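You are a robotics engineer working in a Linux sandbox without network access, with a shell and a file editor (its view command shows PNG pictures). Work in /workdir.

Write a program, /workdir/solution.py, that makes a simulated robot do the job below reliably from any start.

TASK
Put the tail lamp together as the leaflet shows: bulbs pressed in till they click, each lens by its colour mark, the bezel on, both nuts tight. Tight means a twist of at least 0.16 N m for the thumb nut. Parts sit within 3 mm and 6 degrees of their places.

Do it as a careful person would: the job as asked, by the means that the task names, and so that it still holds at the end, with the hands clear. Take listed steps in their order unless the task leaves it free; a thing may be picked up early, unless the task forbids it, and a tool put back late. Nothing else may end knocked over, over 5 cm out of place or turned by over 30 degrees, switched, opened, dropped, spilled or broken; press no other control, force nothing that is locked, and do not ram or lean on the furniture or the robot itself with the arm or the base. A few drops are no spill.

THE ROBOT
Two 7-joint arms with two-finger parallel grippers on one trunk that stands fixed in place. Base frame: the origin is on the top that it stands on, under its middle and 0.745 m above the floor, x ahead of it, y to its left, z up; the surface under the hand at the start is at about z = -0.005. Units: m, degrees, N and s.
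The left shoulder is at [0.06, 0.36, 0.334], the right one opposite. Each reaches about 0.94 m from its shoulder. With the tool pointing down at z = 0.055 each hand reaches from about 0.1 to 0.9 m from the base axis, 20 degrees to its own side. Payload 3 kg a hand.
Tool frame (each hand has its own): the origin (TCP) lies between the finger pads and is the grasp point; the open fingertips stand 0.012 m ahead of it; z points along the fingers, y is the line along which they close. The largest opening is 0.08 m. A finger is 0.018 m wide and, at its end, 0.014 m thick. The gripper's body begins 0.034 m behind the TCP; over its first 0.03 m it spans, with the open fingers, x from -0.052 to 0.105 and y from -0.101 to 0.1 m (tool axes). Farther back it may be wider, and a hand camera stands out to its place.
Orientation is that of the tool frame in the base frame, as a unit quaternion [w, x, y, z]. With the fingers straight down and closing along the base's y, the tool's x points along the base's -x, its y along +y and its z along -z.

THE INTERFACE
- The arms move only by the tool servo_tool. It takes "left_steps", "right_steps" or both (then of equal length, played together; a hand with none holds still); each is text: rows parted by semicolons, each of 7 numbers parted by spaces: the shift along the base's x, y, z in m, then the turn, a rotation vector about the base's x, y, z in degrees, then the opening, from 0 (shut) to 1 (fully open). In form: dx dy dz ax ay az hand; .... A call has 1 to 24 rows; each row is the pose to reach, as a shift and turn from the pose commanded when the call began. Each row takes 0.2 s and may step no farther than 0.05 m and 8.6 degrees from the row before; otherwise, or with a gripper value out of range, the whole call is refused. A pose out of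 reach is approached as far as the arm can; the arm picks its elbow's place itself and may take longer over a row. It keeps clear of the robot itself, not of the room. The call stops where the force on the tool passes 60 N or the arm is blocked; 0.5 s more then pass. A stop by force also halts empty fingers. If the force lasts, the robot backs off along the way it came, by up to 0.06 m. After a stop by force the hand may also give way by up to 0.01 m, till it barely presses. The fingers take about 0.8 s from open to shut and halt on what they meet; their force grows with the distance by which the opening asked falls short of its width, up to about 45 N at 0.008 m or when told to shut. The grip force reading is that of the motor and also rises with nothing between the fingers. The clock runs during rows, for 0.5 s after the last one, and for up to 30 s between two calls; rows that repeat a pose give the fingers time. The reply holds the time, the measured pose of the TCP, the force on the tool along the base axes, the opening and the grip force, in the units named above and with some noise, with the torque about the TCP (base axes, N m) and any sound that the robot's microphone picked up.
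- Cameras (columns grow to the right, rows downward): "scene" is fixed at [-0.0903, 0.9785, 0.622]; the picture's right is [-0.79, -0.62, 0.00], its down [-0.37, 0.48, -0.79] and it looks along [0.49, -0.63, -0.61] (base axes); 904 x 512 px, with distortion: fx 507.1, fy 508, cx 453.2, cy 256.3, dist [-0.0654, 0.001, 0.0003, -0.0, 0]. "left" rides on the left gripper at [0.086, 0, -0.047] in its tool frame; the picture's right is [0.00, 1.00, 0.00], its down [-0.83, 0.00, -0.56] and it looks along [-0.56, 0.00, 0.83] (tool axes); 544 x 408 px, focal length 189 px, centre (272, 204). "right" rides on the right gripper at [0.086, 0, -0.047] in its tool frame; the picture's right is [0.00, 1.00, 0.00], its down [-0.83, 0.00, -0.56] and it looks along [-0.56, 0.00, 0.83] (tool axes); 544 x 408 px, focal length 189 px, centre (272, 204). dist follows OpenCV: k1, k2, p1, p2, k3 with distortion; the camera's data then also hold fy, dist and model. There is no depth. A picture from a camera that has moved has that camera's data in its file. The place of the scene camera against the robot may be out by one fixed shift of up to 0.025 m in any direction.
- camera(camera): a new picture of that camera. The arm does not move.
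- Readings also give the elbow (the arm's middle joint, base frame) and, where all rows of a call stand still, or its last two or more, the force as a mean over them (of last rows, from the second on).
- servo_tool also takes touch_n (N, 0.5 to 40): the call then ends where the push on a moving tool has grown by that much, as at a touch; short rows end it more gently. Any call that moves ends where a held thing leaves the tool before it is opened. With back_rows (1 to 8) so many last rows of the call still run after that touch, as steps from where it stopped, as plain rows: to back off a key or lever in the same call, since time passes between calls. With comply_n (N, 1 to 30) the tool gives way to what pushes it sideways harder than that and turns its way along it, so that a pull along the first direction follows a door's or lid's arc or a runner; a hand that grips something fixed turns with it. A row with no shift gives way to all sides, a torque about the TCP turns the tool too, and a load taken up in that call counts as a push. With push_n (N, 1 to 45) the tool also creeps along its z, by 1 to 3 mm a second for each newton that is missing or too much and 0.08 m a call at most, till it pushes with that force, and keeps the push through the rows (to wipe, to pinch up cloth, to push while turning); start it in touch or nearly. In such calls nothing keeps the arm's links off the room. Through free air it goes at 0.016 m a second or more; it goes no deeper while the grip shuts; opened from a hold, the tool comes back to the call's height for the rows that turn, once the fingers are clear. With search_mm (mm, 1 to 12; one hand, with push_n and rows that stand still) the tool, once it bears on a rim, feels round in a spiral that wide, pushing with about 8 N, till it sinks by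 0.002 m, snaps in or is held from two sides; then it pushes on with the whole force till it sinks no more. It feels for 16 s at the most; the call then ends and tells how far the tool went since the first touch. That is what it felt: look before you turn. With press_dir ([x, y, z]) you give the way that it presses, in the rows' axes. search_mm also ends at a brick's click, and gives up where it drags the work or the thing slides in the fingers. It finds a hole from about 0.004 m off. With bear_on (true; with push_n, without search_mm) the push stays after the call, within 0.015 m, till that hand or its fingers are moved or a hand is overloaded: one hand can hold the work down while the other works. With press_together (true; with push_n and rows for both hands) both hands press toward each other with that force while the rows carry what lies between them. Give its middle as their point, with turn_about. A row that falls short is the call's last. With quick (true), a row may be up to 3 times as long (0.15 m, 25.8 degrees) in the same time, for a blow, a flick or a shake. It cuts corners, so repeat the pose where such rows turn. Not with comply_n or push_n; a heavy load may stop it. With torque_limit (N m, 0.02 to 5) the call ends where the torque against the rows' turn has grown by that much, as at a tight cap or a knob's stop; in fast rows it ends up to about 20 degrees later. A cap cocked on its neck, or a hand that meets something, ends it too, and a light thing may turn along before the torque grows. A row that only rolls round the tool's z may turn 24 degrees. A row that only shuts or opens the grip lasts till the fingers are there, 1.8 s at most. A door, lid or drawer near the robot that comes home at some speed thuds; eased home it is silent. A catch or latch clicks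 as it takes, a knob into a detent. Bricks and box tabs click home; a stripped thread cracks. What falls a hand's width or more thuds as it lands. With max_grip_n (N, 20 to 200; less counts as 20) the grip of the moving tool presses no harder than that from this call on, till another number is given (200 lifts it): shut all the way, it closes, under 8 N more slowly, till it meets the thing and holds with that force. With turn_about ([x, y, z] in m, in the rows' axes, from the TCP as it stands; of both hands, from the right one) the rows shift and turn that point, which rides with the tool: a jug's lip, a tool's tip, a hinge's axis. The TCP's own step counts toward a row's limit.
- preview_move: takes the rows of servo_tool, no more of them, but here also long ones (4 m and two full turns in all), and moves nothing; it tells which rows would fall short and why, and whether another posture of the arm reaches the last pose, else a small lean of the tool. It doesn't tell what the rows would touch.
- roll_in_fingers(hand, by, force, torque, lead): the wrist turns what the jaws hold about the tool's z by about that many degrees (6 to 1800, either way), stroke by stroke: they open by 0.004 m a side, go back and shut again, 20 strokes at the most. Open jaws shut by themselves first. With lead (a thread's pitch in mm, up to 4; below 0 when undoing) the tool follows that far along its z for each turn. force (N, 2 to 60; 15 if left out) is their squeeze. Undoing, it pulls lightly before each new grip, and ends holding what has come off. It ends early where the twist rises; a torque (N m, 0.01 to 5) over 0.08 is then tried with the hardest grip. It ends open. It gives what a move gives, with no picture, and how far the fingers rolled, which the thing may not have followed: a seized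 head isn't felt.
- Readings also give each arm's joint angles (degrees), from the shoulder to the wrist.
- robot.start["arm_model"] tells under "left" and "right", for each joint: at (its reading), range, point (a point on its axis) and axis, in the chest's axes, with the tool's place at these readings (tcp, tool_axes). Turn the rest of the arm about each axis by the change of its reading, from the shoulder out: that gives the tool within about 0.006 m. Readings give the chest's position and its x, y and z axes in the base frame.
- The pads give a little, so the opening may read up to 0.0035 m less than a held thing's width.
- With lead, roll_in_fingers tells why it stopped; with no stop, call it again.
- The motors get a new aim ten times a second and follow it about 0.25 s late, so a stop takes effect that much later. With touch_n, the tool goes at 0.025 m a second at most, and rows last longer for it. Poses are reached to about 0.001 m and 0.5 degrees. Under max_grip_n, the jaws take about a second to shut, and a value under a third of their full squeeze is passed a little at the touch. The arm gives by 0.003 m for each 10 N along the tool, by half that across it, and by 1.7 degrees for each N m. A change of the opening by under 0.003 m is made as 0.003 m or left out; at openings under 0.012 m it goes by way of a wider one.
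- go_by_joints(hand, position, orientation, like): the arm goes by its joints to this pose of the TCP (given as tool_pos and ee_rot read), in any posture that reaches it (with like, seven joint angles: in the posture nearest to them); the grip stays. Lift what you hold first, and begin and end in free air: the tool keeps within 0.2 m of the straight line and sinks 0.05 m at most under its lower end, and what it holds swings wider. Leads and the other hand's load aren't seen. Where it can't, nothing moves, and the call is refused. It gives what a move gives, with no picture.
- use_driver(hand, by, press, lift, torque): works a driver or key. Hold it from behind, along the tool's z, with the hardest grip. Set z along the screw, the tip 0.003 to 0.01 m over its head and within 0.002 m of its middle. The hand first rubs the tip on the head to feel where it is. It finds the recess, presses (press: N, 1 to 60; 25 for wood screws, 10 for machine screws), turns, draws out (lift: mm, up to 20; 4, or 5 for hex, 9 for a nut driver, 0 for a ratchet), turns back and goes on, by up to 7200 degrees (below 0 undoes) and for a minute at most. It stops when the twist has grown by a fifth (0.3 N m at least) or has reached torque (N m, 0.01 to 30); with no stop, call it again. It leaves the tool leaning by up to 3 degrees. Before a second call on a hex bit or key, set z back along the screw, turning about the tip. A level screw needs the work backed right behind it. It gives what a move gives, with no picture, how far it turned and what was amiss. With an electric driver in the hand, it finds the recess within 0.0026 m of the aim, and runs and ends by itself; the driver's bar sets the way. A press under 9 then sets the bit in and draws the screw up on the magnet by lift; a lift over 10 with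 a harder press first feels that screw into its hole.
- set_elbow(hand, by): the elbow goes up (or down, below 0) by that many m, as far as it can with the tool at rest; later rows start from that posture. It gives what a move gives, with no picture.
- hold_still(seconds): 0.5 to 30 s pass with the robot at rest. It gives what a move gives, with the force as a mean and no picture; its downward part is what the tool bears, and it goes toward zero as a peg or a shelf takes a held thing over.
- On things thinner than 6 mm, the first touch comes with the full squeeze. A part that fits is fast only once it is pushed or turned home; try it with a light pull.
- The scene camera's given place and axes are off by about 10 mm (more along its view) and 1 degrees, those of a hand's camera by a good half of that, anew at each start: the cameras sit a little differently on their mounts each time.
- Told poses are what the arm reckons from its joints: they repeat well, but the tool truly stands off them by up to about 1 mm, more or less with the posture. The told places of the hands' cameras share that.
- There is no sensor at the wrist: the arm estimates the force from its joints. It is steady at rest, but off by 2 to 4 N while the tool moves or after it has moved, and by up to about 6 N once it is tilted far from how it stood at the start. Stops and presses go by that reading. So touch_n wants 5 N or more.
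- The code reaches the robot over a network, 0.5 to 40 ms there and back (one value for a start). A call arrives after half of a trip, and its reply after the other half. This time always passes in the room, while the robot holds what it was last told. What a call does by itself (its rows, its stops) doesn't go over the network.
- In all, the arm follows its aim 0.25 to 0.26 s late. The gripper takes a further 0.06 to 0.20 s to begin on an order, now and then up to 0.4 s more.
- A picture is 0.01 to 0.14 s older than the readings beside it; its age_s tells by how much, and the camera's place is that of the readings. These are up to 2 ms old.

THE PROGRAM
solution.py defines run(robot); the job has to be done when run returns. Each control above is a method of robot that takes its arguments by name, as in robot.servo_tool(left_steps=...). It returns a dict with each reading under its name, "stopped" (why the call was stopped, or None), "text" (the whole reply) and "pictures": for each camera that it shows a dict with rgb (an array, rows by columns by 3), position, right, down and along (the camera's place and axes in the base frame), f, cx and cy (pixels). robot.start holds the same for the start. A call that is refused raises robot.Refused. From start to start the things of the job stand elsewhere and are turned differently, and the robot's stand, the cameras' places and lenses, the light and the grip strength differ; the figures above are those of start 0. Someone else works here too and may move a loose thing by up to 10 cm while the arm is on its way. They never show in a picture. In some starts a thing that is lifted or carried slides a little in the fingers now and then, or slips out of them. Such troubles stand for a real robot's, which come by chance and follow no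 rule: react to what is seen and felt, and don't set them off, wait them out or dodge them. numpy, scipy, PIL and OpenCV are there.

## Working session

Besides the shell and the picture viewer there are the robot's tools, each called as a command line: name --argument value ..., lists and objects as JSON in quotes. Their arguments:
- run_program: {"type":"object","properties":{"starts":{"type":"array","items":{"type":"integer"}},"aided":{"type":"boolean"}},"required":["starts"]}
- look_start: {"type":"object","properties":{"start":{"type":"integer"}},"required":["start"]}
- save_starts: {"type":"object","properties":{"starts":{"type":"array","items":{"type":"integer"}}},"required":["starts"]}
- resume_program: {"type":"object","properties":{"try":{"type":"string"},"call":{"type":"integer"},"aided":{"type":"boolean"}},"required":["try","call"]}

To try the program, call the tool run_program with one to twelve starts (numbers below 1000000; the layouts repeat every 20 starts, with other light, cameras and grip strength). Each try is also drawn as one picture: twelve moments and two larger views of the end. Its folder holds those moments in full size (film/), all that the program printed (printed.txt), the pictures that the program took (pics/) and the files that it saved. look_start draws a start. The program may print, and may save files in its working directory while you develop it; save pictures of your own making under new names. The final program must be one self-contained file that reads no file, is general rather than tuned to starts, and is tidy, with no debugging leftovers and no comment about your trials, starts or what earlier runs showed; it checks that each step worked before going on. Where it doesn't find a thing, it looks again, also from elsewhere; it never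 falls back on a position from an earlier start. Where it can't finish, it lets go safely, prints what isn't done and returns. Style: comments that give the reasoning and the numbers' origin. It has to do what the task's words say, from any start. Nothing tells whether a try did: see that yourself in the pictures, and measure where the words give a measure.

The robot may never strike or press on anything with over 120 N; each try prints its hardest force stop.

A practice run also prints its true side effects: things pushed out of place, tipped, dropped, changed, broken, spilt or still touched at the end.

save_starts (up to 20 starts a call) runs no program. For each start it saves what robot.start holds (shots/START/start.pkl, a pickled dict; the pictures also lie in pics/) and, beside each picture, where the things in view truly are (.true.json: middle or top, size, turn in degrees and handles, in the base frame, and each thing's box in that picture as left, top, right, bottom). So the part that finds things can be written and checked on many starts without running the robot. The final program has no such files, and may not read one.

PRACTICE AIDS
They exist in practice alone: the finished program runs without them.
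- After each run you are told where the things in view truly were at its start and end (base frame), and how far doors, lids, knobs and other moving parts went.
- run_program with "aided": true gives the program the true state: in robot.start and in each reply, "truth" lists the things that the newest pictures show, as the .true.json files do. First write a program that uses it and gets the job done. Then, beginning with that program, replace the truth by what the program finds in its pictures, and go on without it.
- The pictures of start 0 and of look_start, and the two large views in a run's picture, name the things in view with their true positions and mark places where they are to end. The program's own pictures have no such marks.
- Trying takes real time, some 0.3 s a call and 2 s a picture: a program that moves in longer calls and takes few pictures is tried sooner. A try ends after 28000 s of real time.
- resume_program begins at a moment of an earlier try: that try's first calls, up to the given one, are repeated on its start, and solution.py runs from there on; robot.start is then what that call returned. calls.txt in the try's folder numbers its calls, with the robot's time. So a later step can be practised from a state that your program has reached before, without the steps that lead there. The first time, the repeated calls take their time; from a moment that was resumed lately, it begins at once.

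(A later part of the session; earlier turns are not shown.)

```bash
cd /workdir && cat src/e_find.py src/f_arm.py
```

```text
# ---------------------------------------------------------------- finding things

CELL = 0.002
# The part of the table that the left hand can work on, as a map.
MAP = np.dstack(np.mgrid[0:0.72:CELL, -0.42:0.9:CELL])


def from_above(view, z, cells=MAP):
    """The view as a map of whatever lies at height z, and how steeply it sees each cell."""
    uv = view.project(np.dstack([cells, np.full(cells.shape[:2], z)]))
    steepness = np.cos(np.arctan2(flat_distance(cells, view.camera.p), view.camera.p[2] - z))
    return sample(view.rgb, uv), np.float32(steepness * view.shows(uv))


def likely_places(kind, views, table, count):
    """Where, and turned how, the map looks most like the kind does from above."""
    maps, steepness = zip(*(from_above(view, table + kind.rests[0][1] + kind.inside[0, 2] + 0.002) for view in views))
    weights = np.array(steepness) ** 10 + 1e-9
    likeness = cv2.GaussianBlur(np.float32(np.average(kind.likeness(np.array(maps)), 0, weights)), (0, 0), 1)
    half = int(np.linalg.norm(kind.outside, axis=1).max() / CELL) + 2
    scores, yaws = np.zeros((2, *likeness.shape), np.float32)
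    for yaw in kind.yaws:
        stencil = np.zeros((2 * half + 1, 2 * half + 1), np.float32)
        for points, sign in ((kind.inside, 1), (kind.outside, -1)):
            np.add.at(stencil, tuple(np.int32((turn(UP, yaw) @ points.T)[:2] / CELL + half + 0.5)), sign / len(points))
        score = cv2.filter2D(likeness, -1, stencil) * (np.max(steepness, 0) > 0.6)
        scores, yaws = np.maximum(score, scores), np.where(score > scores, yaw, yaws)
    peaks = np.nonzero((scores == ndimage.maximum_filter(scores, 15)) & (scores > 0.12))
    return [(MAP[peaks][i], yaws[peaks][i], scores[peaks][i]) for i in np.argsort(-scores[peaks])[:count]]


def best_views(views, point, count=3):
    showing = [view for view in views if view.shows(view.project(point))]
    return sorted(showing, key=lambda view: np.linalg.norm(view.camera.p - point))[:count]


def play(across, up, tilt, yaw):
    return np.array([across, across, up, tilt, tilt, yaw])


def with_base_found(bulb, views):
    """Turn a lying bulb so that its base covers the bright, yellowish streak beside the ball.

    The base mirrors the tray at its outline, so edges tell little about it.
    """
    poses = [bulb.moved(np.r_[0, 0, 0, 0, 0, yaw]) for yaw in range(0, 360, 3)]
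    points = np.array([[(0, y, -z) for z in (16, 19, 22, 25)] for y in (-11, 11, -5, -2.5, 0, 2.5, 5)]) / 1000
    streak = 0
    for view in views:
        uv = view.project(np.array([pose(points) for pose in poses]))
        logs = np.log(sample(view.rgb, uv) + 15)
        tone = 4 * logs[..., 0] - 3 * logs[..., 2]
        rays = unit(np.array([pose(points[4]) for pose in poses]) - view.camera.p)
        past_ball = np.linalg.norm(np.cross(rays, bulb.p - view.camera.p), axis=-1) > 0.0135
        streak = streak + (tone[:, 2:].mean(1) - tone[:, :2].mean(1)) * past_ball * view.shows(uv[:, 4])
    return poses[np.argmax(streak.mean(1) + streak.min(1))]


def stands_out(kind, pose, views):
    """The share of its surroundings that a thing at this pose beats in its own colour."""
    shares = []
    for view in views:
        rim = visible_edges(kind, pose, view)[len(kind.edges):, :3]
        outside = rim + 0.005 * unit(rim) if kind.is_round else kind.outside
        within, beside = (kind.likeness(sample(view.rgb, view.project(pose(points)))) for points in (kind.inside, outside))
        shares.append(np.mean(np.percentile(within, 30) > beside + 0.15))
    return np.mean(sorted(shares)[-2:]) if shares else 0.0


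def pose_at(kind, place, yaw, views, table):
    """The way of lying at this place that the views bear out best, and how well (0 to 1)."""
    trials = []
    for rank, (tilt, height) in enumerate(kind.rests):
        point = np.r_[place, table + height + 0.002]
        near = best_views(views, point)
        for way in range(0, 360, 45) if tilt % 180 and kind is not BULB else [yaw]:
            pose, support = fit(GLOBE if kind is BULB else kind, Pose(point, turn(UP, way) @ turn(Y, tilt)), near,
                                play(0.005, 0.004, 0.3, 20), (5, 3, 2, 2))
            trials.append((support - 0.02 * rank - 15 * max(abs(pose.p[2] - point[2]) - 0.003, 0), pose, near))
    support, pose, near = max(trials, key=lambda trial: trial[0])
    if kind is BULB and near and pose.axis[2] < 0.9:
        pose = with_base_found(pose, near)
    return pose, support * stands_out(kind, pose, near)


# ---------------------------------------------------------------- the arms

FULL_GAP = 0.08
# From the arm model: nearer to its column than this, an arm that points down runs out
# of elbow and has to fold its wrist over. That in turn limits how high it can hover.
FOLD_RADIUS = 0.315
HOVER_BY_RADIUS = [0.16, 0.19, 0.22, FOLD_RADIUS], [0.07, 0.09, 0.105, 0.115]


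class Arm:
    """One arm with its gripper and camera. Both arms share the newest readings."""

    def __init__(self, robot, side, readings):
        self.robot, self.side, self.readings = robot, side, readings
        self.sign = 1 if side == "left" else -1
        self.column = np.array([0.06, 0.36 * self.sign, 0])
        # Rows count from the commanded pose, so that one is tracked beside the measured one.
        self.aim, self.opening = self.pose, FULL_GAP
        self.correction, self.cast = Pose(), 1

    def read(self, name):
        return np.array(self.readings[f"{self.side}_{name}"])

    @property
    def pose(self):
        return Pose(self.read("tool_pos"), Rotation.from_quat(np.roll(self.read("ee_rot"), -1)).as_matrix())

    @property
    def gap(self):
        return float(self.read("finger_gap"))

    def order(self, control, **arguments):
        try:
            reply = getattr(self.robot, control)(**arguments)
        except self.robot.Refused as refusal:
            raise Setback(f"{control} was refused: {refusal}") from None
        self.readings.update(reply)
        return reply

    def look(self):
        self.order("hold_still", seconds=0.5)  # the arm settles, and the picture is older than the readings
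        picture = self.robot.camera(camera=self.side)["pictures"][self.side]
        return View(picture, self.pose, self.gap, self.correction, self.cast)

    def slide(self, goal, step=0.03, spin=8, rest=0, **options):
        """Go straight toward goal, by at most step and spin a row; tell whether nothing stopped it."""
        while True:
            twist = self.aim.twist_to(goal)
            count = np.ceil(max(1, np.linalg.norm(twist[:3]) / step, np.linalg.norm(twist[3:]) / spin))
            shares = np.minimum(np.arange(1, count + rest + 1) / count, 1)[:24]
            rows = [" ".join(f"{v:.5f}" for v in (*share * twist, self.opening / FULL_GAP)) for share in shares]
            reply = self.order("servo_tool", **{f"{self.side}_steps": ";".join(rows)}, **options)
            if reply["stopped"] or "out of reach" in reply["text"] or "push_n" in options:
                self.aim = self.pose
                return False
            self.aim = self.aim.moved(shares[-1] * twist)
            if shares[-1] == 1:
                return True

    def reach(self, goal, **options):
        if not self.slide(goal, **options):
            raise Setback(f"the {self.side} hand was held up on its way")

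    def grip(self, opening, force=200):
        self.opening = min(opening, FULL_GAP)
        self.slide(self.aim, max_grip_n=force)

    def bearings(self, pose):
        """Distance and heading of a pose from the column, and the tool's yaw against that heading."""
        azimuth = heading(pose.p - self.column)
        return flat_distance(pose.p, self.column), azimuth, wrap(heading(pose.R[:, 1]) - 90 - azimuth)

    def posture(self, pose):
        """Rough joint angles for a pose that points down: elbow up, last joint (-209 to 119) in range."""
        radius, azimuth, yaw = self.bearings(pose)
        folds = (1, -1) if radius < FOLD_RADIUS else (0,)
        postures = [[-self.sign * azimuth - 30 * fold, 10, 35 * fold, 148, 160 * fold, -25 if fold else 35,
                     wrap(self.sign * yaw - 160 * fold + 45) - 45] for fold in folds]
        return min(postures, key=lambda angles: abs(angles[6] + 45))

    def can_reach(self, pose):
        radius, _, yaw = self.bearings(pose)
        if radius < 0.21:  # the camera would meet the column unless it is on the far side
            return radius > 0.15 and abs(yaw) > np.interp(radius, [0.16, 0.19, 0.21], [160, 140, 100])
        return radius < FOLD_RADIUS or radius < 0.78 and abs(self.posture(pose)[6] + 45) < 158

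    def swing(self, goal, posture):
        orientation = np.roll(Rotation.from_matrix(goal.R).as_quat(), 1)
        reply = self.order("go_by_joints", hand=self.side, position=goal.p.tolist(),
                           orientation=orientation.tolist(), like=[float(angle) for angle in posture])
        self.aim = self.pose if reply["stopped"] else goal
        if reply["stopped"]:
            raise Setback(f"the {self.side} arm was held up on its way")

    def hover(self, pose):
        """The pose, raised if need be so that the hand and its load clear all parts."""
        return pose.at_height(max(pose.p[2], np.interp(self.bearings(pose)[0], *HOVER_BY_RADIUS)))

    def gate(self, pose):
        """The nearest pose on a ring round the column, where the hand is free to turn any way."""
        radius, azimuth, yaw = self.bearings(pose)
        radius, z = (0.28, 0.125) if radius < FOLD_RADIUS and pose.p[2] < 0.15 else (0.335, max(pose.p[2], 0.125))
        return pointing_down(self.column + turn(UP, azimuth) @ [radius, 0, z], azimuth + yaw)

    def rise(self):
        if self.hover(self.aim).p[2] > self.aim.p[2] + 0.002:
            self.slide(self.hover(self.aim), step=0.02)

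    def withdraw(self):
        self.rise()
        self.slide(self.gate(self.aim))

    def travel(self, goal):
        """Go to a pose in free air. Long ways go by the joints, since long rows let the elbow wander."""
        twist, posture, angles = self.aim.twist_to(goal), self.posture(self.gate(goal)), self.read("joint angles")
        same_posture = abs(angles[4] - posture[4]) < 70 and abs(angles[6] - posture[6]) < 60
        if np.linalg.norm(twist[:2]) > 0.12 or not same_posture:
            self.withdraw()
            self.swing(self.gate(goal), posture)
        self.rise()
        if goal.p[2] < self.hover(goal).p[2]:
            self.slide(self.hover(goal))
        self.reach(goal)
```

```bash
cd /workdir && cat dev/ex8.py dev/hook.py dev/lib.py dev/mo.py; cat dev/tab.txt
```

```text
def run(robot):
    readings=dict(robot.start); left,right=Arm(robot,'left',readings),Arm(robot,'right',readings)
    for arm in (right,left): arm.slide(arm.aim.at_height(max(arm.aim.p[2],0.32)))
    park=pointing_down([0.37,-0.62,0.32],-40); right.swing(park,right.posture(park)); T={}
    for az,r,yaw,pitch in ((60,.38,0,25),(25,.38,0,25),(-10,.35,0,30),(-45,.38,0,25),(-62,.58,0,25),(-50,.35,80,0)):
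        goal=pointing_down(left.column+turn(UP,az)@[r,0,.24],az+yaw,pitch)
        left.swing(goal,left.posture(goal)); left.look()
        for t in TRUTH['now']: T[t['name'],tuple(t['centre'])]=t
    rng=np.random.default_rng(int(left.read('joint angles').sum()*100)%1000)
    for name in ('lamp body','thumb nut','pearl bulb','white lens','chrome bezel'):
        for (n,c),t in sorted(T.items(),key=lambda kv:flat_distance(kv[0][1],left.column)):
            if n==name:
                for yaw in ([t['yaw']] if 'bezel' in n else rng.uniform(-180,180,30)):
                    goal=left.hover(pointing_down(c,yaw))
                    if left.can_reach(goal):
                        print('==',n,np.round(left.bearings(goal),3))
                        try:
                            left.travel(goal); left.look(); left.reach(goal.at_height(c[2]+.05)); left.look()
                        except Setback as e: print('SETBACK',e)
                        break
                break


# ---- dev hooks
import sys,pickle,time
np.set_printoptions(suppress=True,precision=4,linewidth=200)
SHOTS=[]; TRUTH={}
class Spy:
    def __init__(s,robot): s._r=robot; s.start=robot.start; s.Refused=robot.Refused; s.n=0; s.last=robot.start; s.log=open('log.txt','w',buffering=1); s.f=open('shots.pk','wb'); s.k=0
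    def __getattr__(s,name):
        def call(**kw):
            h=kw.get('hand') or ('right' if 'right_steps' in kw else 'left'); s.n+=1
            short={k:(v if not k.endswith('steps') else '%dx[%s]'%(v.count(';')+1,' '.join('%g'%round(float(a),4 if i<3 else 2) for i,a in enumerate(v.split(';')[-1].split())))) for k,v in kw.items() if k not in('orientation','hand')}
            short=' '.join(f"{k[:6]}={np.round(v,3).tolist() if isinstance(v,list) else v}" for k,v in short.items())
            try: r=getattr(s._r,name)(**kw)
            except s.Refused as e: print(f'#{s.n} REFUSED',name,short,e,file=s.log); raise
            if name=='camera':
                c=kw['camera']; pic=dict(r['pictures'][c]); q=s.last[c+'_ee_rot']
                pic.update(pose=(np.array(s.last[c+'_tool_pos']),Rotation.from_quat([*q[1:],q[0]]).as_matrix()),gap=s.last[c+'_finger_gap'],truth=r.get('truth'),h=c,tag=f'#{s.n}')
                pic['rgb']=cv2.imencode('.png',pic['rgb'],[16,1])[1]; pickle.dump(pic,s.f); s.f.flush(); TRUTH['now']=r.get('truth')
                print(f'#{s.n} shot {s.k}',file=s.log); s.k+=1
            else:
                s.last=r
                if name!='hold_still' or r.get('heard'):
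                    extra=[l for l in r['text'].split('\n') if not l.startswith(('left_','right_','chest','time_s','truth','stopped','left joints allow','right joints allow'))]
                    print(f"#{s.n} t{r['time_s']} {name[:5]} {h[0]} {short} -> {r[h+'_tool_pos']} F{r[h+'_wrist_force']} Tz{r[h+'_torque'][2]} g{r[h+'_finger_gap']}/{r[h+'_finger_force']} q{np.round(r[h+'_joint angles']).astype(int).tolist()}".replace(', ',' '),(r['stopped'] or '')[:60],' '.join(extra)[:260],file=s.log)
            return r
        return call
_run=run
def run(robot):
    spy=Spy(robot); out=sys.stdout; sys.stdout=spy.log; t=time.process_time()
    try: _run(spy)
    finally: sys.stdout=out; print('calls',spy.n,'shots',spy.k,'cpu',round(time.process_time()-t))
import glob,pickle,sys,time,json
for _f in sorted(glob.glob('/workdir/src/[a-f]_*.py')): exec(compile(open(_f).read(),_f,'exec'))
np.set_printoptions(suppress=True,precision=3,linewidth=200)
def shots(run):
    out=[]; f=open(run+'/shots.pk','rb')
    while True:
        try: s=pickle.load(f)
        except Exception: return out
        s['rgb']=cv2.imdecode(s['rgb'],1); out.append(s)
def view(s,corr=Pose(),cast=1): return View(s,Pose(*s['pose']),s['gap'],corr,cast)
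def montage(ims,nc,name='dev/m.png'):
    ims=[np.uint8(np.clip(i,0,255)) for i in ims]
    while len(ims)%nc: ims.append(ims[0]*0)
    cv2.imwrite(name,np.vstack([np.hstack(ims[r:r+nc]) for r in range(0,len(ims),nc)])[...,::-1])
def load(run):
    S=shots(run); cast=colour_cast([view(s) for s in S[:6]])
    try: p,R,z=pickle.load(open(run+'/cal.pk','rb'))
    except OSError: c,z=calibrate([view(s,cast=cast) for s in S[:6]]); p,R=c.p,c.R; pickle.dump((p,R,z),open(run+'/cal.pk','wb'))
    V=[view(s,Pose(p,R),cast) for s in S]
    for s,v in zip(S,V): v.truth=s['truth'] or []; v.tag=s['tag']
    return V,z
def true(v,name): return [t for t in v.truth if name in t['name']]
def crop(v,p,half,size=300,marks=(),gamma=.8):
    c=v.project(np.array(p)); sc=size/(2*half*v.focal/v.camera.local(p)[2]); M=np.array([[sc,0,size/2-sc*c[0]],[0,sc,size/2-sc*c[1]]])
    im=np.uint8(255*(np.clip(cv2.warpAffine(v.rgb,M,(size,size),flags=cv2.INTER_CUBIC),0,255)/255)**gamma)
    for uv,col in marks:
        for u in uv: cv2.circle(im,np.int32(np.round((u-c)*sc+size/2)),1,col,-1)
    return im
exec(open('dev/lib.py').read())
S=shots(glob.glob('runs/'+sys.argv[1])[0]); sc=float(sys.argv[2]); ims=[]
for i in [int(a) for a in sys.argv[4:]] or range(len(S)):
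    im=cv2.resize(S[i]['rgb'],None,fx=sc,fy=sc,interpolation=cv2.INTER_CUBIC if sc>1 else cv2.INTER_AREA).copy(); cv2.putText(im,f"{i} {S[i]['tag']}",(5,20),0,.6,(255,255,0),2); ims.append(im)
montage(ims,int(sys.argv[3]))
==  0 L [0.3503, 0.5074, 0.3392] [0.0, 0.0, 1.0, 0.0] R [0.5582, 0.0429, 0.3071] [0.0, 0.0, 1.0, 0.0] cam [-0.0903  0.9785  0.622 ] 188.7 188.7
   black parts tray [0.286, 0.632, 0.002] [0.27, 0.29, 0.014] -86.0 0  
   black parts tray [0.394, -0.049, 0.002] [0.17, 0.28, 0.014] -87.0 0  
   chrome bezel [0.392, -0.019, 0.01] [0.238, 0.059, 0.008] 3.0 0  
   lamp body [0.313, 0.262, 0.014] [0.256, 0.096, 0.038] -58.0 0 [-0.005, 0.033] 
   orange lens [0.332, 0.55, 0.023]  -86.0 0  
   pearl bulb [0.173, 0.62, 0.01]  32.0 78  
   pearl bulb [0.2, 0.724, 0.01]  -59.0 78  
   pearl bulb [0.281, 0.657, 0.01]  -15.0 78  
   red lens [0.32, 0.72, 0.023]  -86.0 0  
   tail lamp leaflet [0.557, 0.289, 0.128] [0.42, 0.193, 0.265] -89.0 0  
   thumb nut [0.238, 0.53, 0.008]  -86.0 0  
   thumb nut [0.377, -0.095, 0.008]  -87.0 0  
   white lens [0.336, 0.635, 0.023] [0.052, 0.052, 0.048] -86.0 0  
==  1 L [0.0684, 0.7797, 0.2875] [0.0, -0.001, 1.0, 0.0] R [0.5357, 0.0169, 0.2397] [-0.001, -0.001, 1.0, 0.0] cam [ 0.1835 -0.5136  0.4703] 188.7 188.7
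   black parts tray [0.291, 0.636, -0.002] [0.27, 0.29, 0.014] -83.0 0  
   black parts tray [0.379, -0.046, -0.002] [0.17, 0.28, 0.014] -82.0 0  
   chrome bezel [0.375, -0.016, 0.006] [0.238, 0.059, 0.008] 8.0 0  
   lamp body [0.275, 0.348, 0.01] [0.256, 0.096, 0.038] 146.0 0 [-0.009, 0.029] 
   orange lens [0.341, 0.556, 0.019]  -83.0 0  
   pearl bulb [0.18, 0.606, 0.007]  54.0 78  
   pearl bulb [0.198, 0.668, 0.007]  43.0 78  
   pearl bulb [0.251, 0.719, 0.007]  -129.0 78  
   red lens [0.322, 0.725, 0.019]  -83.0 0  
   red t-shirt [0.364, -0.275, 0.02] None None None  {'corners': [[0.473, -0.209, -0.001], [0.263, -0.171, -0.003], [0.259, -0.306, -0.003], [0.451, -0.346, 0.032]], 'top_z': 0.074, 'own_corners': [[0.387, -0.283, -0.003], [0.356, -0.272, 0.048], [0.264, -0.285, -0.004], [0.459, -0.261, -0.004]], 'lies_open': 0.23, 'neck': [0.263, -0.2, -0.001]}
   shallow basket [0.364, -0.262, 0.016] [0.29, 0.215, 0.05] 7.0 0  
   tail lamp leaflet [0.575, 0.305, 0.124] [0.42, 0.193, 0.265] -81.0 0  
   thumb nut [0.248, 0.532, 0.004]  -83.0 0  
   thumb nut [0.365, -0.093, 0.004]  -82.0 0  
   white lens [0.341, 0.642, 0.019] [0.052, 0.052, 0.048] -83.0 0  
==  2 L [0.3058, 0.4596, 0.3188] [0.002, -0.002, 1.0, -0.001] R [0.4853, 0.0026, 0.3367] [0.0, 0.0, 1.0, 0.0] cam [-0.0826 -0.3284  0.6938] 188.7 188.7
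   black parts tray [0.285, 0.546, 0.003] [0.27, 0.29, 0.014] -84.0 0  
   black parts tray [0.332, -0.081, 0.003] [0.17, 0.28, 0.014] -86.0 0  
   chrome bezel [0.329, -0.051, 0.011] [0.238, 0.059, 0.008] 4.0 0  
   lamp body [0.316, 0.247, 0.015] [0.256, 0.096, 0.038] 159.0 0 [-0.004, 0.034] 
   orange lens [0.334, 0.466, 0.023]  -84.0 0  
   pearl bulb [0.217, 0.517, 0.011]  -157.0 78  
   pearl bulb [0.246, 0.649, 0.011]  -70.0 78  
   pearl bulb [0.28, 0.548, 0.011]  -22.0 78  
   red lens [0.315, 0.635, 0.023]  -84.0 0  
   tail lamp leaflet [0.571, 0.201, 0.128] [0.42, 0.193, 0.265] -84.0 0  
   thumb nut [0.241, 0.443, 0.009]  -84.0 0  
   thumb nut [0.315, -0.127, 0.009]  -86.0 0  
   white lens [0.334, 0.552, 0.023] [0.052, 0.052, 0.048] -84.0 0  
==  3 L [0.0684, 0.7797, 0.3038] [0.0, 0.0, 1.0, 0.0] R [0.5888, 0.0629, 0.3384] [0.0, 0.0, 1.0, 0.001] cam [-0.284   1.0629  0.3436] 188.7 188.7
   black parts tray [0.29, 0.556, 0.005] [0.27, 0.29, 0.014] -83.0 0  
   black parts tray [0.439, -0.108, 0.005] [0.17, 0.28, 0.014] -86.0 0  
   chrome bezel [0.437, -0.078, 0.013] [0.238, 0.059, 0.008] 4.0 0  
   lamp body [0.35, 0.276, 0.017] [0.256, 0.096, 0.038] -81.0 0 [-0.002, 0.036] 
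   orange lens [0.34, 0.477, 0.026]  -83.0 0  
   pearl bulb [0.168, 0.634, 0.014]  -37.0 78  
   pearl bulb [0.177, 0.571, 0.014]  -118.0 78  
   pearl bulb [0.215, 0.495, 0.014]  132.0 78  
   red lens [0.319, 0.646, 0.026]  -83.0 0  
   tail lamp leaflet [0.582, 0.24, 0.131] [0.42, 0.193, 0.265] -83.0 0  
   thumb nut [0.267, 0.453, 0.011]  -163.0 0  
   thumb nut [0.422, -0.154, 0.011]  -86.0 0  
   white lens [0.34, 0.563, 0.026] [0.052, 0.052, 0.048] -83.0 0  
==  4 L [0.4084, 0.5541, 0.2545] [0.0, 0.0, 1.0, 0.0] R [0.5527, 0.0893, 0.3333] [-0.001, 0.0, 1.0, 0.0] cam [-0.0794  0.6408  0.8005] 188.7 188.7
   black parts tray [0.342, 0.493, 0.0] [0.27, 0.29, 0.014] -88.0 0  
   chrome bezel [0.336, -0.155, 0.008] [0.238, 0.059, 0.008] 1.0 0  
   lamp body [0.323, 0.175, 0.012] [0.256, 0.096, 0.038] 51.0 0 [-0.007, 0.031] 
   orange lens [0.385, 0.409, 0.02]  -88.0 0  
   pearl bulb [0.231, 0.511, 0.008]  134.0 78  
   pearl bulb [0.264, 0.57, 0.008]  87.0 78  
   pearl bulb [0.3, 0.54, 0.008]  146.0 78  
   red lens [0.38, 0.579, 0.02]  -88.0 0  
   tail lamp leaflet [0.603, 0.068, 0.125] [0.42, 0.193, 0.265] -90.0 0  
   thumb nut [0.245, 0.389, 0.006]  25.0 0  
   thumb nut [0.318, -0.23, 0.006]  -89.0 0  
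   white lens [0.392, 0.494, 0.02] [0.052, 0.052, 0.048] -88.0 0  
==  5 L [0.3226, 0.4725, 0.3424] [0.001, 0.0, 1.0, 0.0] R [0.6015, 0.0447, 0.328] [0.0, 0.0, 1.0, 0.0] cam [-0.046  -0.1406  0.848 ] 188.7 188.7
   black parts tray [0.342, -0.116, 0.002] [0.17, 0.28, 0.014] -92.0 0  
   black parts tray [0.429, 0.543, 0.002] [0.27, 0.29, 0.014] -96.0 0  
   chrome bezel [0.343, -0.086, 0.01] [0.238, 0.059, 0.008] -2.0 0  
   lamp body [0.328, 0.159, 0.014] [0.256, 0.096, 0.038] -135.0 0 [-0.005, 0.033] 
   orange lens [0.461, 0.455, 0.023]  -96.0 0  
   pearl bulb [0.366, 0.555, 0.01]  -10.0 78  
   pearl bulb [0.371, 0.514, 0.02]  -96.0 0  
   pearl bulb [0.399, 0.661, 0.01]  160.0 79  
   red lens [0.477, 0.624, 0.023]  -96.0 0  
   tail lamp leaflet [0.637, 0.154, 0.128] [0.42, 0.193, 0.265] -94.0 0  
   thumb nut [0.321, -0.16, 0.008]  -92.0 0  
   thumb nut [0.365, 0.451, 0.008]  -96.0 0  
   white lens [0.479, 0.538, 0.023] [0.052, 0.052, 0.048] -96.0 0  
==  6 L [0.3663, 0.5156, 0.2612] [0.0, 0.0, 1.0, 0.0] R [0.4849, 0.0057, 0.2561] [0.0, 0.0, 1.0, 0.0] cam [-0.1273 -0.2886  0.8048] 188.7 188.7
   black parts tray [0.325, -0.199, 0.002] [0.17, 0.28, 0.014] -108.0 0  
   black parts tray [0.33, 0.438, 0.002] [0.27, 0.29, 0.014] -94.0 0  
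   chrome bezel [0.334, -0.17, 0.01] [0.238, 0.059, 0.008] -18.0 0  
   lamp body [0.304, 0.14, 0.014] [0.256, 0.096, 0.038] 46.0 0 [-0.005, 0.033] 
   orange lens [0.363, 0.35, 0.022]  -94.0 0  
   pearl bulb [0.222, 0.514, 0.01]  -132.0 78  
   pearl bulb [0.233, 0.456, 0.01]  52.0 78  
   pearl bulb [0.303, 0.488, 0.01]  113.0 78  
   red lens [0.376, 0.52, 0.022]  -94.0 0  
   tail lamp leaflet [0.61, 0.1, 0.127] [0.42, 0.193, 0.265] -88.0 0  
   thumb nut [0.268, 0.344, 0.008]  -94.0 0  
   thumb nut [0.292, -0.235, 0.008]  -108.0 0  
   white lens [0.38, 0.434, 0.022] [0.052, 0.052, 0.048] -94.0 0  
==  7 L [0.391, 0.5019, 0.291] [0.0, 0.001, 1.0, 0.001] R [0.6941, -0.3598, 0.2404] [0.0, 0.0, 1.0, 0.0] cam [-0.0337  0.8537  0.6356] 188.7 188.7
   black parts tray [0.418, 0.445, 0.003] [0.27, 0.29, 0.014] -96.0 0  
   chrome bezel [0.308, -0.194, 0.011] [0.238, 0.059, 0.008] -4.0 0  
   lamp body [0.311, 0.12, 0.015] [0.256, 0.096, 0.038] 166.0 0 [-0.004, 0.034] 
   orange lens [0.45, 0.356, 0.023]  -96.0 0  
   pearl bulb [0.294, 0.408, 0.011]  -119.0 78  
   pearl bulb [0.351, 0.531, 0.011]  -61.0 78  
   pearl bulb [0.405, 0.489, 0.011]  -71.0 78  
   red lens [0.467, 0.525, 0.023]  -96.0 0  
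   tail lamp leaflet [0.616, 0.037, 0.128] [0.42, 0.193, 0.265] -101.0 0  
   thumb nut [0.354, 0.353, 0.009]  -96.0 0  
   white lens [0.468, 0.44, 0.023] [0.052, 0.052, 0.048] -96.0 0  
==  8 L [0.3333, 0.4847, 0.3154] [0.0, 0.0, 1.0, -0.001] R [0.5557, 0.0691, 0.3157] [0.0, 0.001, 1.0, 0.0] cam [-0.1191  0.7368  0.8126] 188.7 188.7
   black parts tray [0.31, 0.628, -0.002] [0.27, 0.29, 0.014] -87.0 0  
   black parts tray [0.343, -0.053, -0.002] [0.17, 0.28, 0.014] -84.0 0  
   chrome bezel [0.339, -0.023, 0.006] [0.238, 0.059, 0.008] 6.0 0  
   lamp body [0.29, 0.356, 0.01] [0.256, 0.096, 0.038] 153.0 0 [-0.009, 0.029] 
   orange lens [0.355, 0.546, 0.018]  -87.0 0  
   pearl bulb [0.212, 0.704, 0.006]  136.0 78  
   pearl bulb [0.214, 0.606, 0.006]  143.0 78  
   pearl bulb [0.297, 0.661, 0.006]  90.0 78  
   red lens [0.345, 0.715, 0.018]  -87.0 0  
   tail lamp leaflet [0.579, 0.293, 0.123] [0.42, 0.193, 0.265] -87.0 0  
   thumb nut [0.261, 0.527, 0.004]  -87.0 0  
   thumb nut [0.328, -0.1, 0.004]  -84.0 0  
   white lens [0.36, 0.631, 0.018] [0.052, 0.052, 0.048] -87.0 0  
==  9 L [0.0688, 0.7801, 0.2415] [0.0, 0.0, 1.0, 0.0] R [0.555, 0.0721, 0.3282] [0.0, 0.0, 1.0, 0.0] cam [-1.1998  1.3724  1.3791] 188.7 188.7
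   black parts tray [0.263, 0.626, 0.003] [0.27, 0.29, 0.014] -82.0 0  
   black parts tray [0.329, -0.062, 0.003] [0.17, 0.28, 0.014] -79.0 0  
   chrome bezel [0.323, -0.033, 0.011] [0.238, 0.059, 0.008] 11.0 0  
   lamp body [0.312, 0.223, 0.015] [0.256, 0.096, 0.038] 44.0 0 [-0.004, 0.034] 
   orange lens [0.314, 0.548, 0.024]  -82.0 0  
   pearl bulb [0.204, 0.649, 0.021]  -82.0 0  
   pearl bulb [0.207, 0.688, 0.012]  7.0 78  
   pearl bulb [0.245, 0.599, 0.012]  115.0 78  
   picking tray [0.188, 0.616, -0.144] [0.2, 0.2, 0.012] -83.0 0  
   red lens [0.291, 0.716, 0.024]  -82.0 0  
   tail lamp leaflet [0.577, 0.242, 0.129] [0.42, 0.193, 0.265] -80.0 0  
   thumb nut [0.243, 0.457, 0.005]  -6.0 0  
   thumb nut [0.318, -0.11, 0.009]  -79.0 0  
   white lens [0.312, 0.633, 0.024] [0.052, 0.052, 0.048] -82.0 0  
==  10 L [0.3508, 0.4609, 0.3034] [0.0, 0.0, 1.0, 0.0] R [0.5339, 0.0132, 0.3185] [0.0, -0.001, 1.0, 0.0] cam [-0.2062  1.2391  0.7655] 188.7 188.7
   black parts tray [0.369, 0.579, -0.002] [0.27, 0.29, 0.014] -90.0 0  
   black parts tray [0.371, -0.099, -0.002] [0.17, 0.28, 0.014] -88.0 0  
   chrome bezel [0.37, -0.069, 0.006] [0.238, 0.059, 0.008] 2.0 0  
   lamp body [0.404, 0.291, 0.01] [0.256, 0.096, 0.038] -73.0 0 [-0.009, 0.029] 
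   orange lens [0.41, 0.494, 0.019]  -90.0 0  
   pearl bulb [0.244, 0.685, 0.006]  172.0 78  
   pearl bulb [0.284, 0.604, 0.006]  -100.0 78  
   pearl bulb [0.336, 0.515, 0.006]  -81.0 78  
   red lens [0.409, 0.664, 0.019]  -90.0 0  
   tail lamp leaflet [0.612, 0.219, 0.123] [0.42, 0.193, 0.265] -92.0 0  
   thumb nut [0.3, 0.465, 0.004]  -34.0 0  
   thumb nut [0.353, -0.144, 0.004]  -88.0 0  
   white lens [0.419, 0.579, 0.019] [0.052, 0.052, 0.048] -90.0 0  
==  11 L [0.476, 0.4925, 0.3347] [0.0, 0.0, 1.0, 0.0] R [0.4838, 0.0351, 0.2462] [0.0, 0.0, 1.0, 0.0] cam [ 0.082  -0.659   0.5036] 188.7 188.7
   black parts tray [0.31, 0.44, 0.006] [0.27, 0.29, 0.014] -85.0 0  
   black parts tray [0.33, -0.238, 0.006] [0.17, 0.28, 0.014] -88.0 0  
   chrome bezel [0.329, -0.208, 0.014] [0.238, 0.059, 0.008] 2.0 0  
   lamp body [0.283, 0.148, 0.018] [0.256, 0.096, 0.038] 22.0 0 [-0.001, 0.037] 
   orange lens [0.357, 0.359, 0.027]  -85.0 0  
   pearl bulb [0.254, 0.499, 0.015]  -52.0 78  
   pearl bulb [0.285, 0.555, 0.015]  28.0 78  
   pearl bulb [0.299, 0.39, 0.015]  59.0 78  
   red lens [0.343, 0.528, 0.027]  -85.0 0  
   tail lamp leaflet [0.586, 0.053, 0.132] [0.42, 0.193, 0.265] -85.0 0  
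   thumb nut [0.312, -0.284, 0.012]  -88.0 0  
   white lens [0.36, 0.444, 0.027] [0.052, 0.052, 0.048] -85.0 0  
==  12 L [0.0682, 0.7797, 0.2611] [0.0, 0.0, 1.0, 0.0] R [0.556, 0.0628, 0.3303] [0.0, 0.0, 1.0, 0.0] cam [-0.0937  0.043   0.8557] 188.7 188.7
   black parts tray [0.267, 0.547, 0.006] [0.27, 0.29, 0.014] -88.0 0  
   black parts tray [0.338, -0.139, 0.006] [0.17, 0.28, 0.014] -88.0 0  
   chrome bezel [0.337, -0.109, 0.014] [0.238, 0.059, 0.008] 2.0 0  
   lamp body [0.29, 0.156, 0.018] [0.256, 0.096, 0.038] -138.0 0 [-0.001, 0.037] 
   orange lens [0.31, 0.464, 0.026]  -88.0 0  
   pearl bulb [0.142, 0.602, 0.014]  -132.0 78  
   pearl bulb [0.181, 0.559, 0.014]  77.0 78  
   pearl bulb [0.229, 0.531, 0.014]  127.0 78  
   red lens [0.304, 0.634, 0.026]  -88.0 0  
   tail lamp leaflet [0.568, 0.21, 0.131] [0.42, 0.193, 0.265] -84.0 0  
   thumb nut [0.223, 0.349, 0.008]  131.0 0  
   thumb nut [0.319, -0.184, 0.012]  -88.0 0  
   white lens [0.317, 0.549, 0.026] [0.052, 0.052, 0.048] -88.0 0  
==  13 L [0.0693, 0.7801, 0.2964] [0.0, 0.001, 1.0, 0.0] R [0.6085, 0.046, 0.3012] [0.0, 0.0, 1.0, 0.001] cam [ 0.1983 -0.4969  0.44  ] 188.7 188.7
   black parts tray [0.26, 0.636, 0.0] [0.27, 0.29, 0.014] -80.0 0  
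   black parts tray [0.329, -0.027, 0.0] [0.17, 0.28, 0.014] -72.0 0  
   chrome bezel [0.32, 0.001, 0.008] [0.238, 0.059, 0.008] 18.0 0  
   lamp body [0.309, 0.364, 0.012] [0.256, 0.096, 0.038] -171.0 0 [-0.007, 0.031] 
   orange lens [0.314, 0.56, 0.021]  -80.0 0  
   pearl bulb [0.159, 0.687, 0.008]  98.0 78  
   pearl bulb [0.167, 0.612, 0.008]  75.0 78  
   pearl bulb [0.172, 0.734, 0.008]  31.0 78  
   red lens [0.284, 0.727, 0.021]  -80.0 0  
   tail lamp leaflet [0.568, 0.337, 0.126] [0.42, 0.193, 0.265] -80.0 0  
   thumb nut [0.202, 0.503, 0.006]  53.0 0  
   thumb nut [0.324, -0.076, 0.006]  -72.0 0  
   white lens [0.309, 0.645, 0.021] [0.052, 0.052, 0.048] -80.0 0  
==  14 L [0.3813, 0.5534, 0.2378] [0.0, 0.0, 1.0, 0.0] R [0.6945, -0.3599, 0.241] [0.0, 0.0, 1.0, 0.0] cam [ 0.0393 -0.3606  0.9628] 188.7 188.7
   black parts tray [0.396, 0.539, 0.002] [0.27, 0.29, 0.014] -94.0 0  
   chrome bezel [0.382, -0.107, 0.01] [0.238, 0.059, 0.008] 1.0 0  
   lamp body [0.362, 0.235, 0.014] [0.256, 0.096, 0.038] -78.0 0 [-0.005, 0.033] 
   orange lens [0.43, 0.452, 0.023]  -94.0 0  
   pearl bulb [0.312, 0.625, 0.01]  -135.0 78  
   pearl bulb [0.339, 0.507, 0.02]  -94.0 0  
   pearl bulb [0.377, 0.554, 0.01]  -18.0 78  
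   red lens [0.441, 0.621, 0.023]  -94.0 0  
   thumb nut [0.271, 0.438, 0.008]  153.0 0  
   thumb nut [0.363, -0.183, 0.008]  -89.0 0  
   white lens [0.446, 0.536, 0.023] [0.052, 0.052, 0.048] -94.0 0  
==  15 L [0.0685, 0.7797, 0.3305] [0.0, 0.0, 1.0, 0.0] R [0.6113, 0.025, 0.3148] [0.0, 0.0, 1.0, 0.0] cam [ 0.2232 -0.4847  0.4782] 188.7 188.7
   black parts tray [0.251, 0.634, 0.0] [0.27, 0.29, 0.014] -81.0 0  
   black parts tray [0.359, -0.015, 0.0] [0.17, 0.28, 0.014] -73.0 0  
   chrome bezel [0.35, 0.014, 0.008] [0.238, 0.059, 0.008] 17.0 0  
   lamp body [0.308, 0.305, 0.012] [0.256, 0.096, 0.038] 118.0 0 [-0.007, 0.031] 
   orange lens [0.304, 0.556, 0.021]  -81.0 0  
   pearl bulb [0.13, 0.688, 0.008]  -136.0 78  
   pearl bulb [0.173, 0.63, 0.008]  -152.0 78  
   pearl bulb [0.224, 0.666, 0.008]  -150.0 78  
   red lens [0.277, 0.724, 0.021]  -81.0 0  
   tail lamp leaflet [0.574, 0.344, 0.126] [0.42, 0.193, 0.265] -81.0 0  
   thumb nut [0.17, 0.503, 0.006]  59.0 0  
   thumb nut [0.353, -0.064, 0.006]  -73.0 0  
   white lens [0.3, 0.641, 0.021] [0.052, 0.052, 0.048] -81.0 0  
==  16 L [0.3647, 0.4928, 0.2729] [0.0, 0.0, 1.0, 0.0] R [0.5081, 0.0918, 0.2973] [0.0, -0.001, 1.0, 0.0] cam [-0.1677 -0.2657  0.725 ] 188.7 188.7
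   black parts tray [0.348, -0.127, 0.002] [0.17, 0.28, 0.014] -93.0 0  
   black parts tray [0.401, 0.553, 0.002] [0.27, 0.29, 0.014] -93.0 0  
   chrome bezel [0.35, -0.097, 0.01] [0.238, 0.059, 0.008] -3.0 0  
   lamp body [0.405, 0.245, 0.014] [0.256, 0.096, 0.038] 109.0 0 [-0.005, 0.033] 
   orange lens [0.436, 0.466, 0.023]  -93.0 0  
   pearl bulb [0.281, 0.501, 0.01]  111.0 78  
   pearl bulb [0.286, 0.61, 0.01]  123.0 78  
   pearl bulb [0.304, 0.545, 0.01]  -30.0 78  
   red lens [0.445, 0.636, 0.023]  -93.0 0  
   tail lamp leaflet [0.632, 0.177, 0.128] [0.42, 0.193, 0.265] -94.0 0  
   thumb nut [0.326, -0.171, 0.008]  -93.0 0  
   thumb nut [0.34, 0.459, 0.008]  -93.0 0  
   white lens [0.451, 0.551, 0.023] [0.052, 0.052, 0.048] -93.0 0  
==  17 L [0.0684, 0.7798, 0.2794] [0.0, 0.0, 1.0, 0.0] R [0.5498, 0.1042, 0.3101] [0.0, 0.0, 1.0, 0.0] cam [-0.3885  0.9159  0.4028] 188.7 188.7
   black parts tray [0.268, 0.635, 0.002] [0.27, 0.29, 0.014] -80.0 0  
   black parts tray [0.411, -0.034, 0.002] [0.17, 0.28, 0.014] -85.0 0  
   chrome bezel [0.408, -0.004, 0.01] [0.238, 0.059, 0.008] 5.0 0  
   lamp body [0.295, 0.29, 0.014] [0.256, 0.096, 0.038] 155.0 0 [-0.005, 0.033] 
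   orange lens [0.323, 0.559, 0.023]  -80.0 0  
   pearl bulb [0.159, 0.731, 0.01]  23.0 78  
   pearl bulb [0.188, 0.557, 0.01]  -86.0 78  
   pearl bulb [0.236, 0.642, 0.01]  176.0 78  
   red lens [0.292, 0.726, 0.023]  -80.0 0  
   tail lamp leaflet [0.577, 0.306, 0.128] [0.42, 0.193, 0.265] -83.0 0  
   thumb nut [0.195, 0.505, 0.008]  55.0 0  
   thumb nut [0.395, -0.081, 0.008]  -85.0 0  
   white lens [0.317, 0.644, 0.023] [0.052, 0.052, 0.048] -80.0 0  
==  18 L [0.3378, 0.5138, 0.2351] [0.0, 0.0, 1.0, 0.0] R [0.6944, -0.3602, 0.2407] [0.0, 0.0, 1.0, 0.0] cam [-0.11    0.7847  1.2906] 188.7 188.7
   black parts tray [0.368, 0.561, -0.001] [0.27, 0.29, 0.014] -92.0 0  
   chrome bezel [0.38, -0.081, 0.007] [0.238, 0.059, 0.008] -3.0 0  
   lamp body [0.312, 0.223, 0.011] [0.256, 0.096, 0.038] 112.0 0 [-0.008, 0.03] 
   orange lens [0.405, 0.474, 0.019]  -92.0 0  
   pearl bulb [0.283, 0.646, 0.007]  -119.0 78  
   pearl bulb [0.347, 0.5, 0.007]  1.0 78  
   pearl bulb [0.363, 0.55, 0.007]  -97.0 78  
   red lens [0.411, 0.644, 0.019]  -92.0 0  
   red t-shirt [0.307, -0.351, 0.021] None None None  {'corners': [[0.425, -0.302, 0.0], [0.222, -0.234, -0.003], [0.199, -0.367, -0.003], [0.383, -0.434, 0.033]], 'top_z': 0.074, 'own_corners': [[0.329, -0.363, -0.003], [0.3, -0.347, 0.048], [0.207, -0.347, -0.003], [0.403, -0.351, -0.003]], 'lies_open': 0.23, 'neck': [0.219, -0.262, -0.001]}
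   tail lamp leaflet [0.606, 0.203, 0.124] [0.42, 0.193, 0.265] -92.0 0  
   thumb nut [0.31, 0.464, 0.005]  -92.0 0  
   thumb nut [0.356, -0.154, 0.005]  -93.0 0  
   white lens [0.418, 0.559, 0.019] [0.052, 0.052, 0.048] -92.0 0  
==  19 L [0.4063, 0.5612, 0.2878] [0.0, 0.0, 1.0, 0.0] R [0.6949, -0.3599, 0.2408] [0.001, 0.0, 1.0, 0.0] cam [-0.177   1.1609  0.8552] 188.7 188.7
   black parts tray [0.357, -0.211, -0.001] [0.17, 0.28, 0.014] -100.0 0  
   black parts tray [0.415, 0.469, -0.001] [0.27, 0.29, 0.014] -94.0 0  
   chrome bezel [0.362, -0.181, 0.007] [0.238, 0.059, 0.008] -10.0 0  
   lamp body [0.324, 0.169, 0.011] [0.256, 0.096, 0.038] -129.0 0 [-0.008, 0.03] 
   orange lens [0.449, 0.381, 0.02]  -94.0 0  
   pearl bulb [0.3, 0.467, 0.007]  161.0 78  
   pearl bulb [0.314, 0.581, 0.007]  -74.0 78  
   pearl bulb [0.358, 0.438, 0.017]  -94.0 0  
   red lens [0.461, 0.551, 0.02]  -94.0 0  
   thumb nut [0.353, 0.375, 0.005]  -94.0 0  
   white lens [0.465, 0.466, 0.02] [0.052, 0.052, 0.048] -94.0 0  
```

View /workdir/start0/pics/000_scene.png

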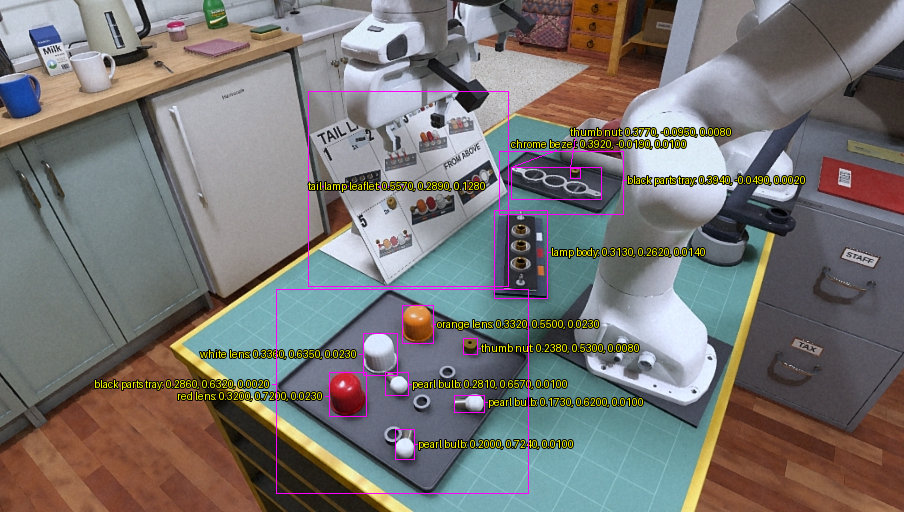

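```bash
cd /workdir && cat dev/env.py; python dev/mo.py '014_start100' 0.75 4 6 7 8 9 10 11 12 13 14 15; cut -c1-220 runs/014_start100/log.txt | head -40
```

```text
import pickle,sys
exec(open('dev/base0.py').read()); exec(open('dev/kin.py').read())
from scipy.optimize import least_squares
np.set_printoptions(suppress=True,precision=3,linewidth=200)
st=pickle.load(open('shots/0/start.pkl','rb')); K={h:Kin(st,h) for h in('left','right')}
def ik(h,p,R,seed,w=None):
    k=K[h]; w=np.full(7,.002) if w is None else w
    def res(q):
        t,Q,_,_=k.fk(q); return np.r_[(t-p)*1e3,Rot.from_matrix(R@Q.T).as_rotvec(degrees=True)*5,(q-seed)*w]
    r=least_squares(res,np.clip(seed,k.lim[:,0]+2,k.lim[:,1]-2),bounds=(k.lim[:,0]+1,k.lim[:,1]-1),max_nfev=200); return r.x,np.linalg.norm(r.fun[:6])
#1 t1.0 servo r right_=2x[0 0 0.0539 0 0 0 1] -> [0.5685 0.048 0.32] F[0.2 -0.8 -1.1] Tz-0.11 g0.0799/0.0 q[34 19 5 95 -2 66 40]  
#2 t1.9 servo l left_s=2x[0 0 0.0593 0 0 0 1] -> [0.0688 0.7796 0.3198] F[-0.8 -1.2 0.1] Tz-0.1 g0.0799/0.0 q[-86 -21 -3 143 -1 58 -88]  
#3 t4.7 go_by r positi=[0.37 -0.62 0.32] like=[-39.987 10.0 0.0 148.0 0.0 35.0 0.013] -> [0.3694 -0.6202 0.3203] F[0.8 -0.7 -0.5] Tz-0.16 g0.0799/0.0 q[-39 -24 -1 146 0 58 0]  
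#4 t7.5 go_by l positi=[0.25 0.689 0.24] like=[-60.0 10.0 0.0 148.0 0.0 35.0 0.0] -> [0.2504 0.6893 0.2401] F[0.4 0.7 -0.6] Tz0.03 g0.0799/0.0 q[-66 -6 6 138 1 74 0]  
#6 shot 0
#7 t11.2 go_by l positi=[0.404 0.521 0.24] like=[-25.0 10.0 0.0 148.0 0.0 35.0 0.0] -> [0.4044 0.5206 0.2399] F[0.4 0.2 0.6] Tz0.11 g0.0799/0.1 q[-24 -7 0 138 0 74 0]  
#9 shot 1
#10 t13.9 go_by l positi=[0.405 0.299 0.24] like=[10.0 10.0 0.0 148.0 0.0 35.0 0.0] -> [0.4042 0.2993 0.2397] F[-0.3 -1.0 0.2] Tz0.04 g0.0799/0.0 q[9 -8 1 140 0 78 0]  
#12 shot 2
#13 t17.5 go_by l positi=[0.329 0.091 0.24] like=[45.0 10.0 0.0 148.0 0.0 35.0 0.0] -> [0.3287 0.0916 0.2399] F[0.4 -1.8 0.3] Tz-0.03 g0.0799/0.1 q[43 -7 2 138 0 74 0]  
#15 shot 3
#16 t20.5 go_by l positi=[0.332 -0.152 0.24] like=[62.0 10.0 0.0 148.0 0.0 35.0 0.0] -> [0.332 -0.1521 0.2399] F[-0.6 -1.6 -0.2] Tz-0.01 g0.0799/0.1 q[65 26 -3 93 1 86 -1]  
#18 shot 4
#19 t24.4 go_by l positi=[0.285 0.092 0.24] like=[50.0 10.0 0.0 148.0 0.0 35.0 80.0] -> [0.2852 0.0923 0.24] F[-0.2 -1.6 0.6] Tz0.06 g0.0799/0.1 q[47 -28 3 161 2 46 79]  
#21 shot 5
== lamp body [  0.271 -21.174 103.937]
#22 t26.4 servo l left_s=1x[-0.0096 0.0115 0 0 0 -0 1] -> [0.2754 0.1041 0.2396] F[0.4 -1.1 -0.3] Tz-0.09 g0.0799/0.1 q[47 -31 3 164 2 47 78]  
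#23 t30.9 go_by l positi=[0.321 0.259 0.125] like=[-8.826 10.0 35.0 148.0 160.0 -25.0 -56.063] -> [0.321 0.2594 0.1252] F[0.0 -0.6 1.1] Tz0.07 g0.0799/0.1 q[-26 10 52 147 162 -28 -56]  
#24 t31.6 servo l left_s=1x[-0.0081 0.0031 -0.0146 0 0 -0 1] -> [0.313 0.2618 0.1098] F[0.7 -0.5 0.7] Tz0.13 g0.0799/0.0 q[-22 12 50 149 159 -25 -51]  
#26 shot 6
#27 t33.6 servo l left_s=2x[0 0 -0.0464 0 0 0 1] -> [0.3135 0.262 0.0638] F[-0.4 -0.9 1.1] Tz-0.04 g0.0799/0.0 q[-7 18 37 150 144 -18 -34]  
#29 shot 7
== thumb nut [  0.246  43.683 -72.981]
#30 t35.8 servo l left_s=3x[0 0 0.0464 0 0 0 1] -> [0.3126 0.2622 0.1104] F[-1.1 -0.7 0.6] Tz-0.05 g0.0799/0.1 q[-24 12 52 149 158 -25 -50]  
#31 t36.6 servo l left_s=1x[0.0081 -0.0031 0.0146 0 0 0 1] -> [0.321 0.2594 0.1246] F[0.0 -1.1 -1.2] Tz-0.09 g0.0799/0.0 q[-27 11 54 147 161 -28 -54]  
#32 t44.9 go_by l positi=[0.262 0.553 0.125] like=[-13.683 10.0 -35.0 148.0 -160.0 -25.0 87.019] -> [0.2623 0.5538 0.125] F[0.1 -2.2 0.9] Tz-0.06 g0.0799/0.1 q[-1 10 -48 147 -164 -27 88]  
#33 t45.8 servo l left_s=2x[-0.0245 -0.0234 -0.0173 0 0 -0 1] -> [0.2387 0.5301 0.1078] F[0.2 -0.8 0.9] Tz0.1 g0.0799/0.1 q[6 9 -56 153 -160 -22 83]  
#35 shot 8
#36 t47.8 servo l left_s=2x[0 0 -0.0498 0 -0 0 1] -> [0.2381 0.5304 0.0583] F[-1.8 -2.0 1.6] Tz0.07 g0.0799/0.0 q[-17 16 -38 155 -140 -16 58]  
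#38 shot 9
== pearl bulb [  0.283  66.695 -41.009]
#39 t50.0 servo l left_s=3x[0 0 0.0498 0 0 0 1] -> [0.2377 0.5305 0.1082] F[-0.8 -0.9 -0.3] Tz-0.07 g0.0799/0.0 q[8 10 -59 153 -158 -23 80]  
#40 t50.9 servo l left_s=2x[0.0245 0.0234 0.0173 0 0 0 1] -> [0.2624 0.5532 0.1249] F[-0.1 0.0 -0.4] Tz0.01 g0.0799/0.1 q[13 14 -64 148 -153 -29 76]  
#41 t60.1 go_by l positi=[0.171 0.617 0.125] like=[-96.695 10.0 35.0 148.0 160.0 -25.0 -201.009] -> [0.1709 0.6178 0.1245] F[0.7 -0.6 0.7] Tz0.0 g0.0799/0.1 q[-133 20 78 150 140 -32 -175]  
#42 t60.9 servo l left_s=1x[0.0012 0.0028 -0.0134 0 0 0 1] -> [0.1727 0.62 0.1115] F[-0.4 -1.6 0.1] Tz0.1 g0.0799/0.0 q[-127 22 72 150 136 -30 -172]  
#44 shot 10
#45 t62.9 servo l left_s=2x[0 0 -0.0516 0 0 0 1] -> [0.1721 0.6202 0.0598] F[-0.3 -0.3 0.3] Tz0.03 g0.0799/0.0 q[-109 25 54 152 122 -24 -156]  
#47 shot 11
== white lens [   0.39    44.896 -173.37 ]
#48 t65.1 servo l left_s=3x[0 0 0.0516 0 0 0 1] -> [0.1719 0.6205 0.1116] F[0.4 -0.9 -0.2] Tz-0.04 g0.0799/0.1 q[-127 21 72 150 138 -30 -173]  
```

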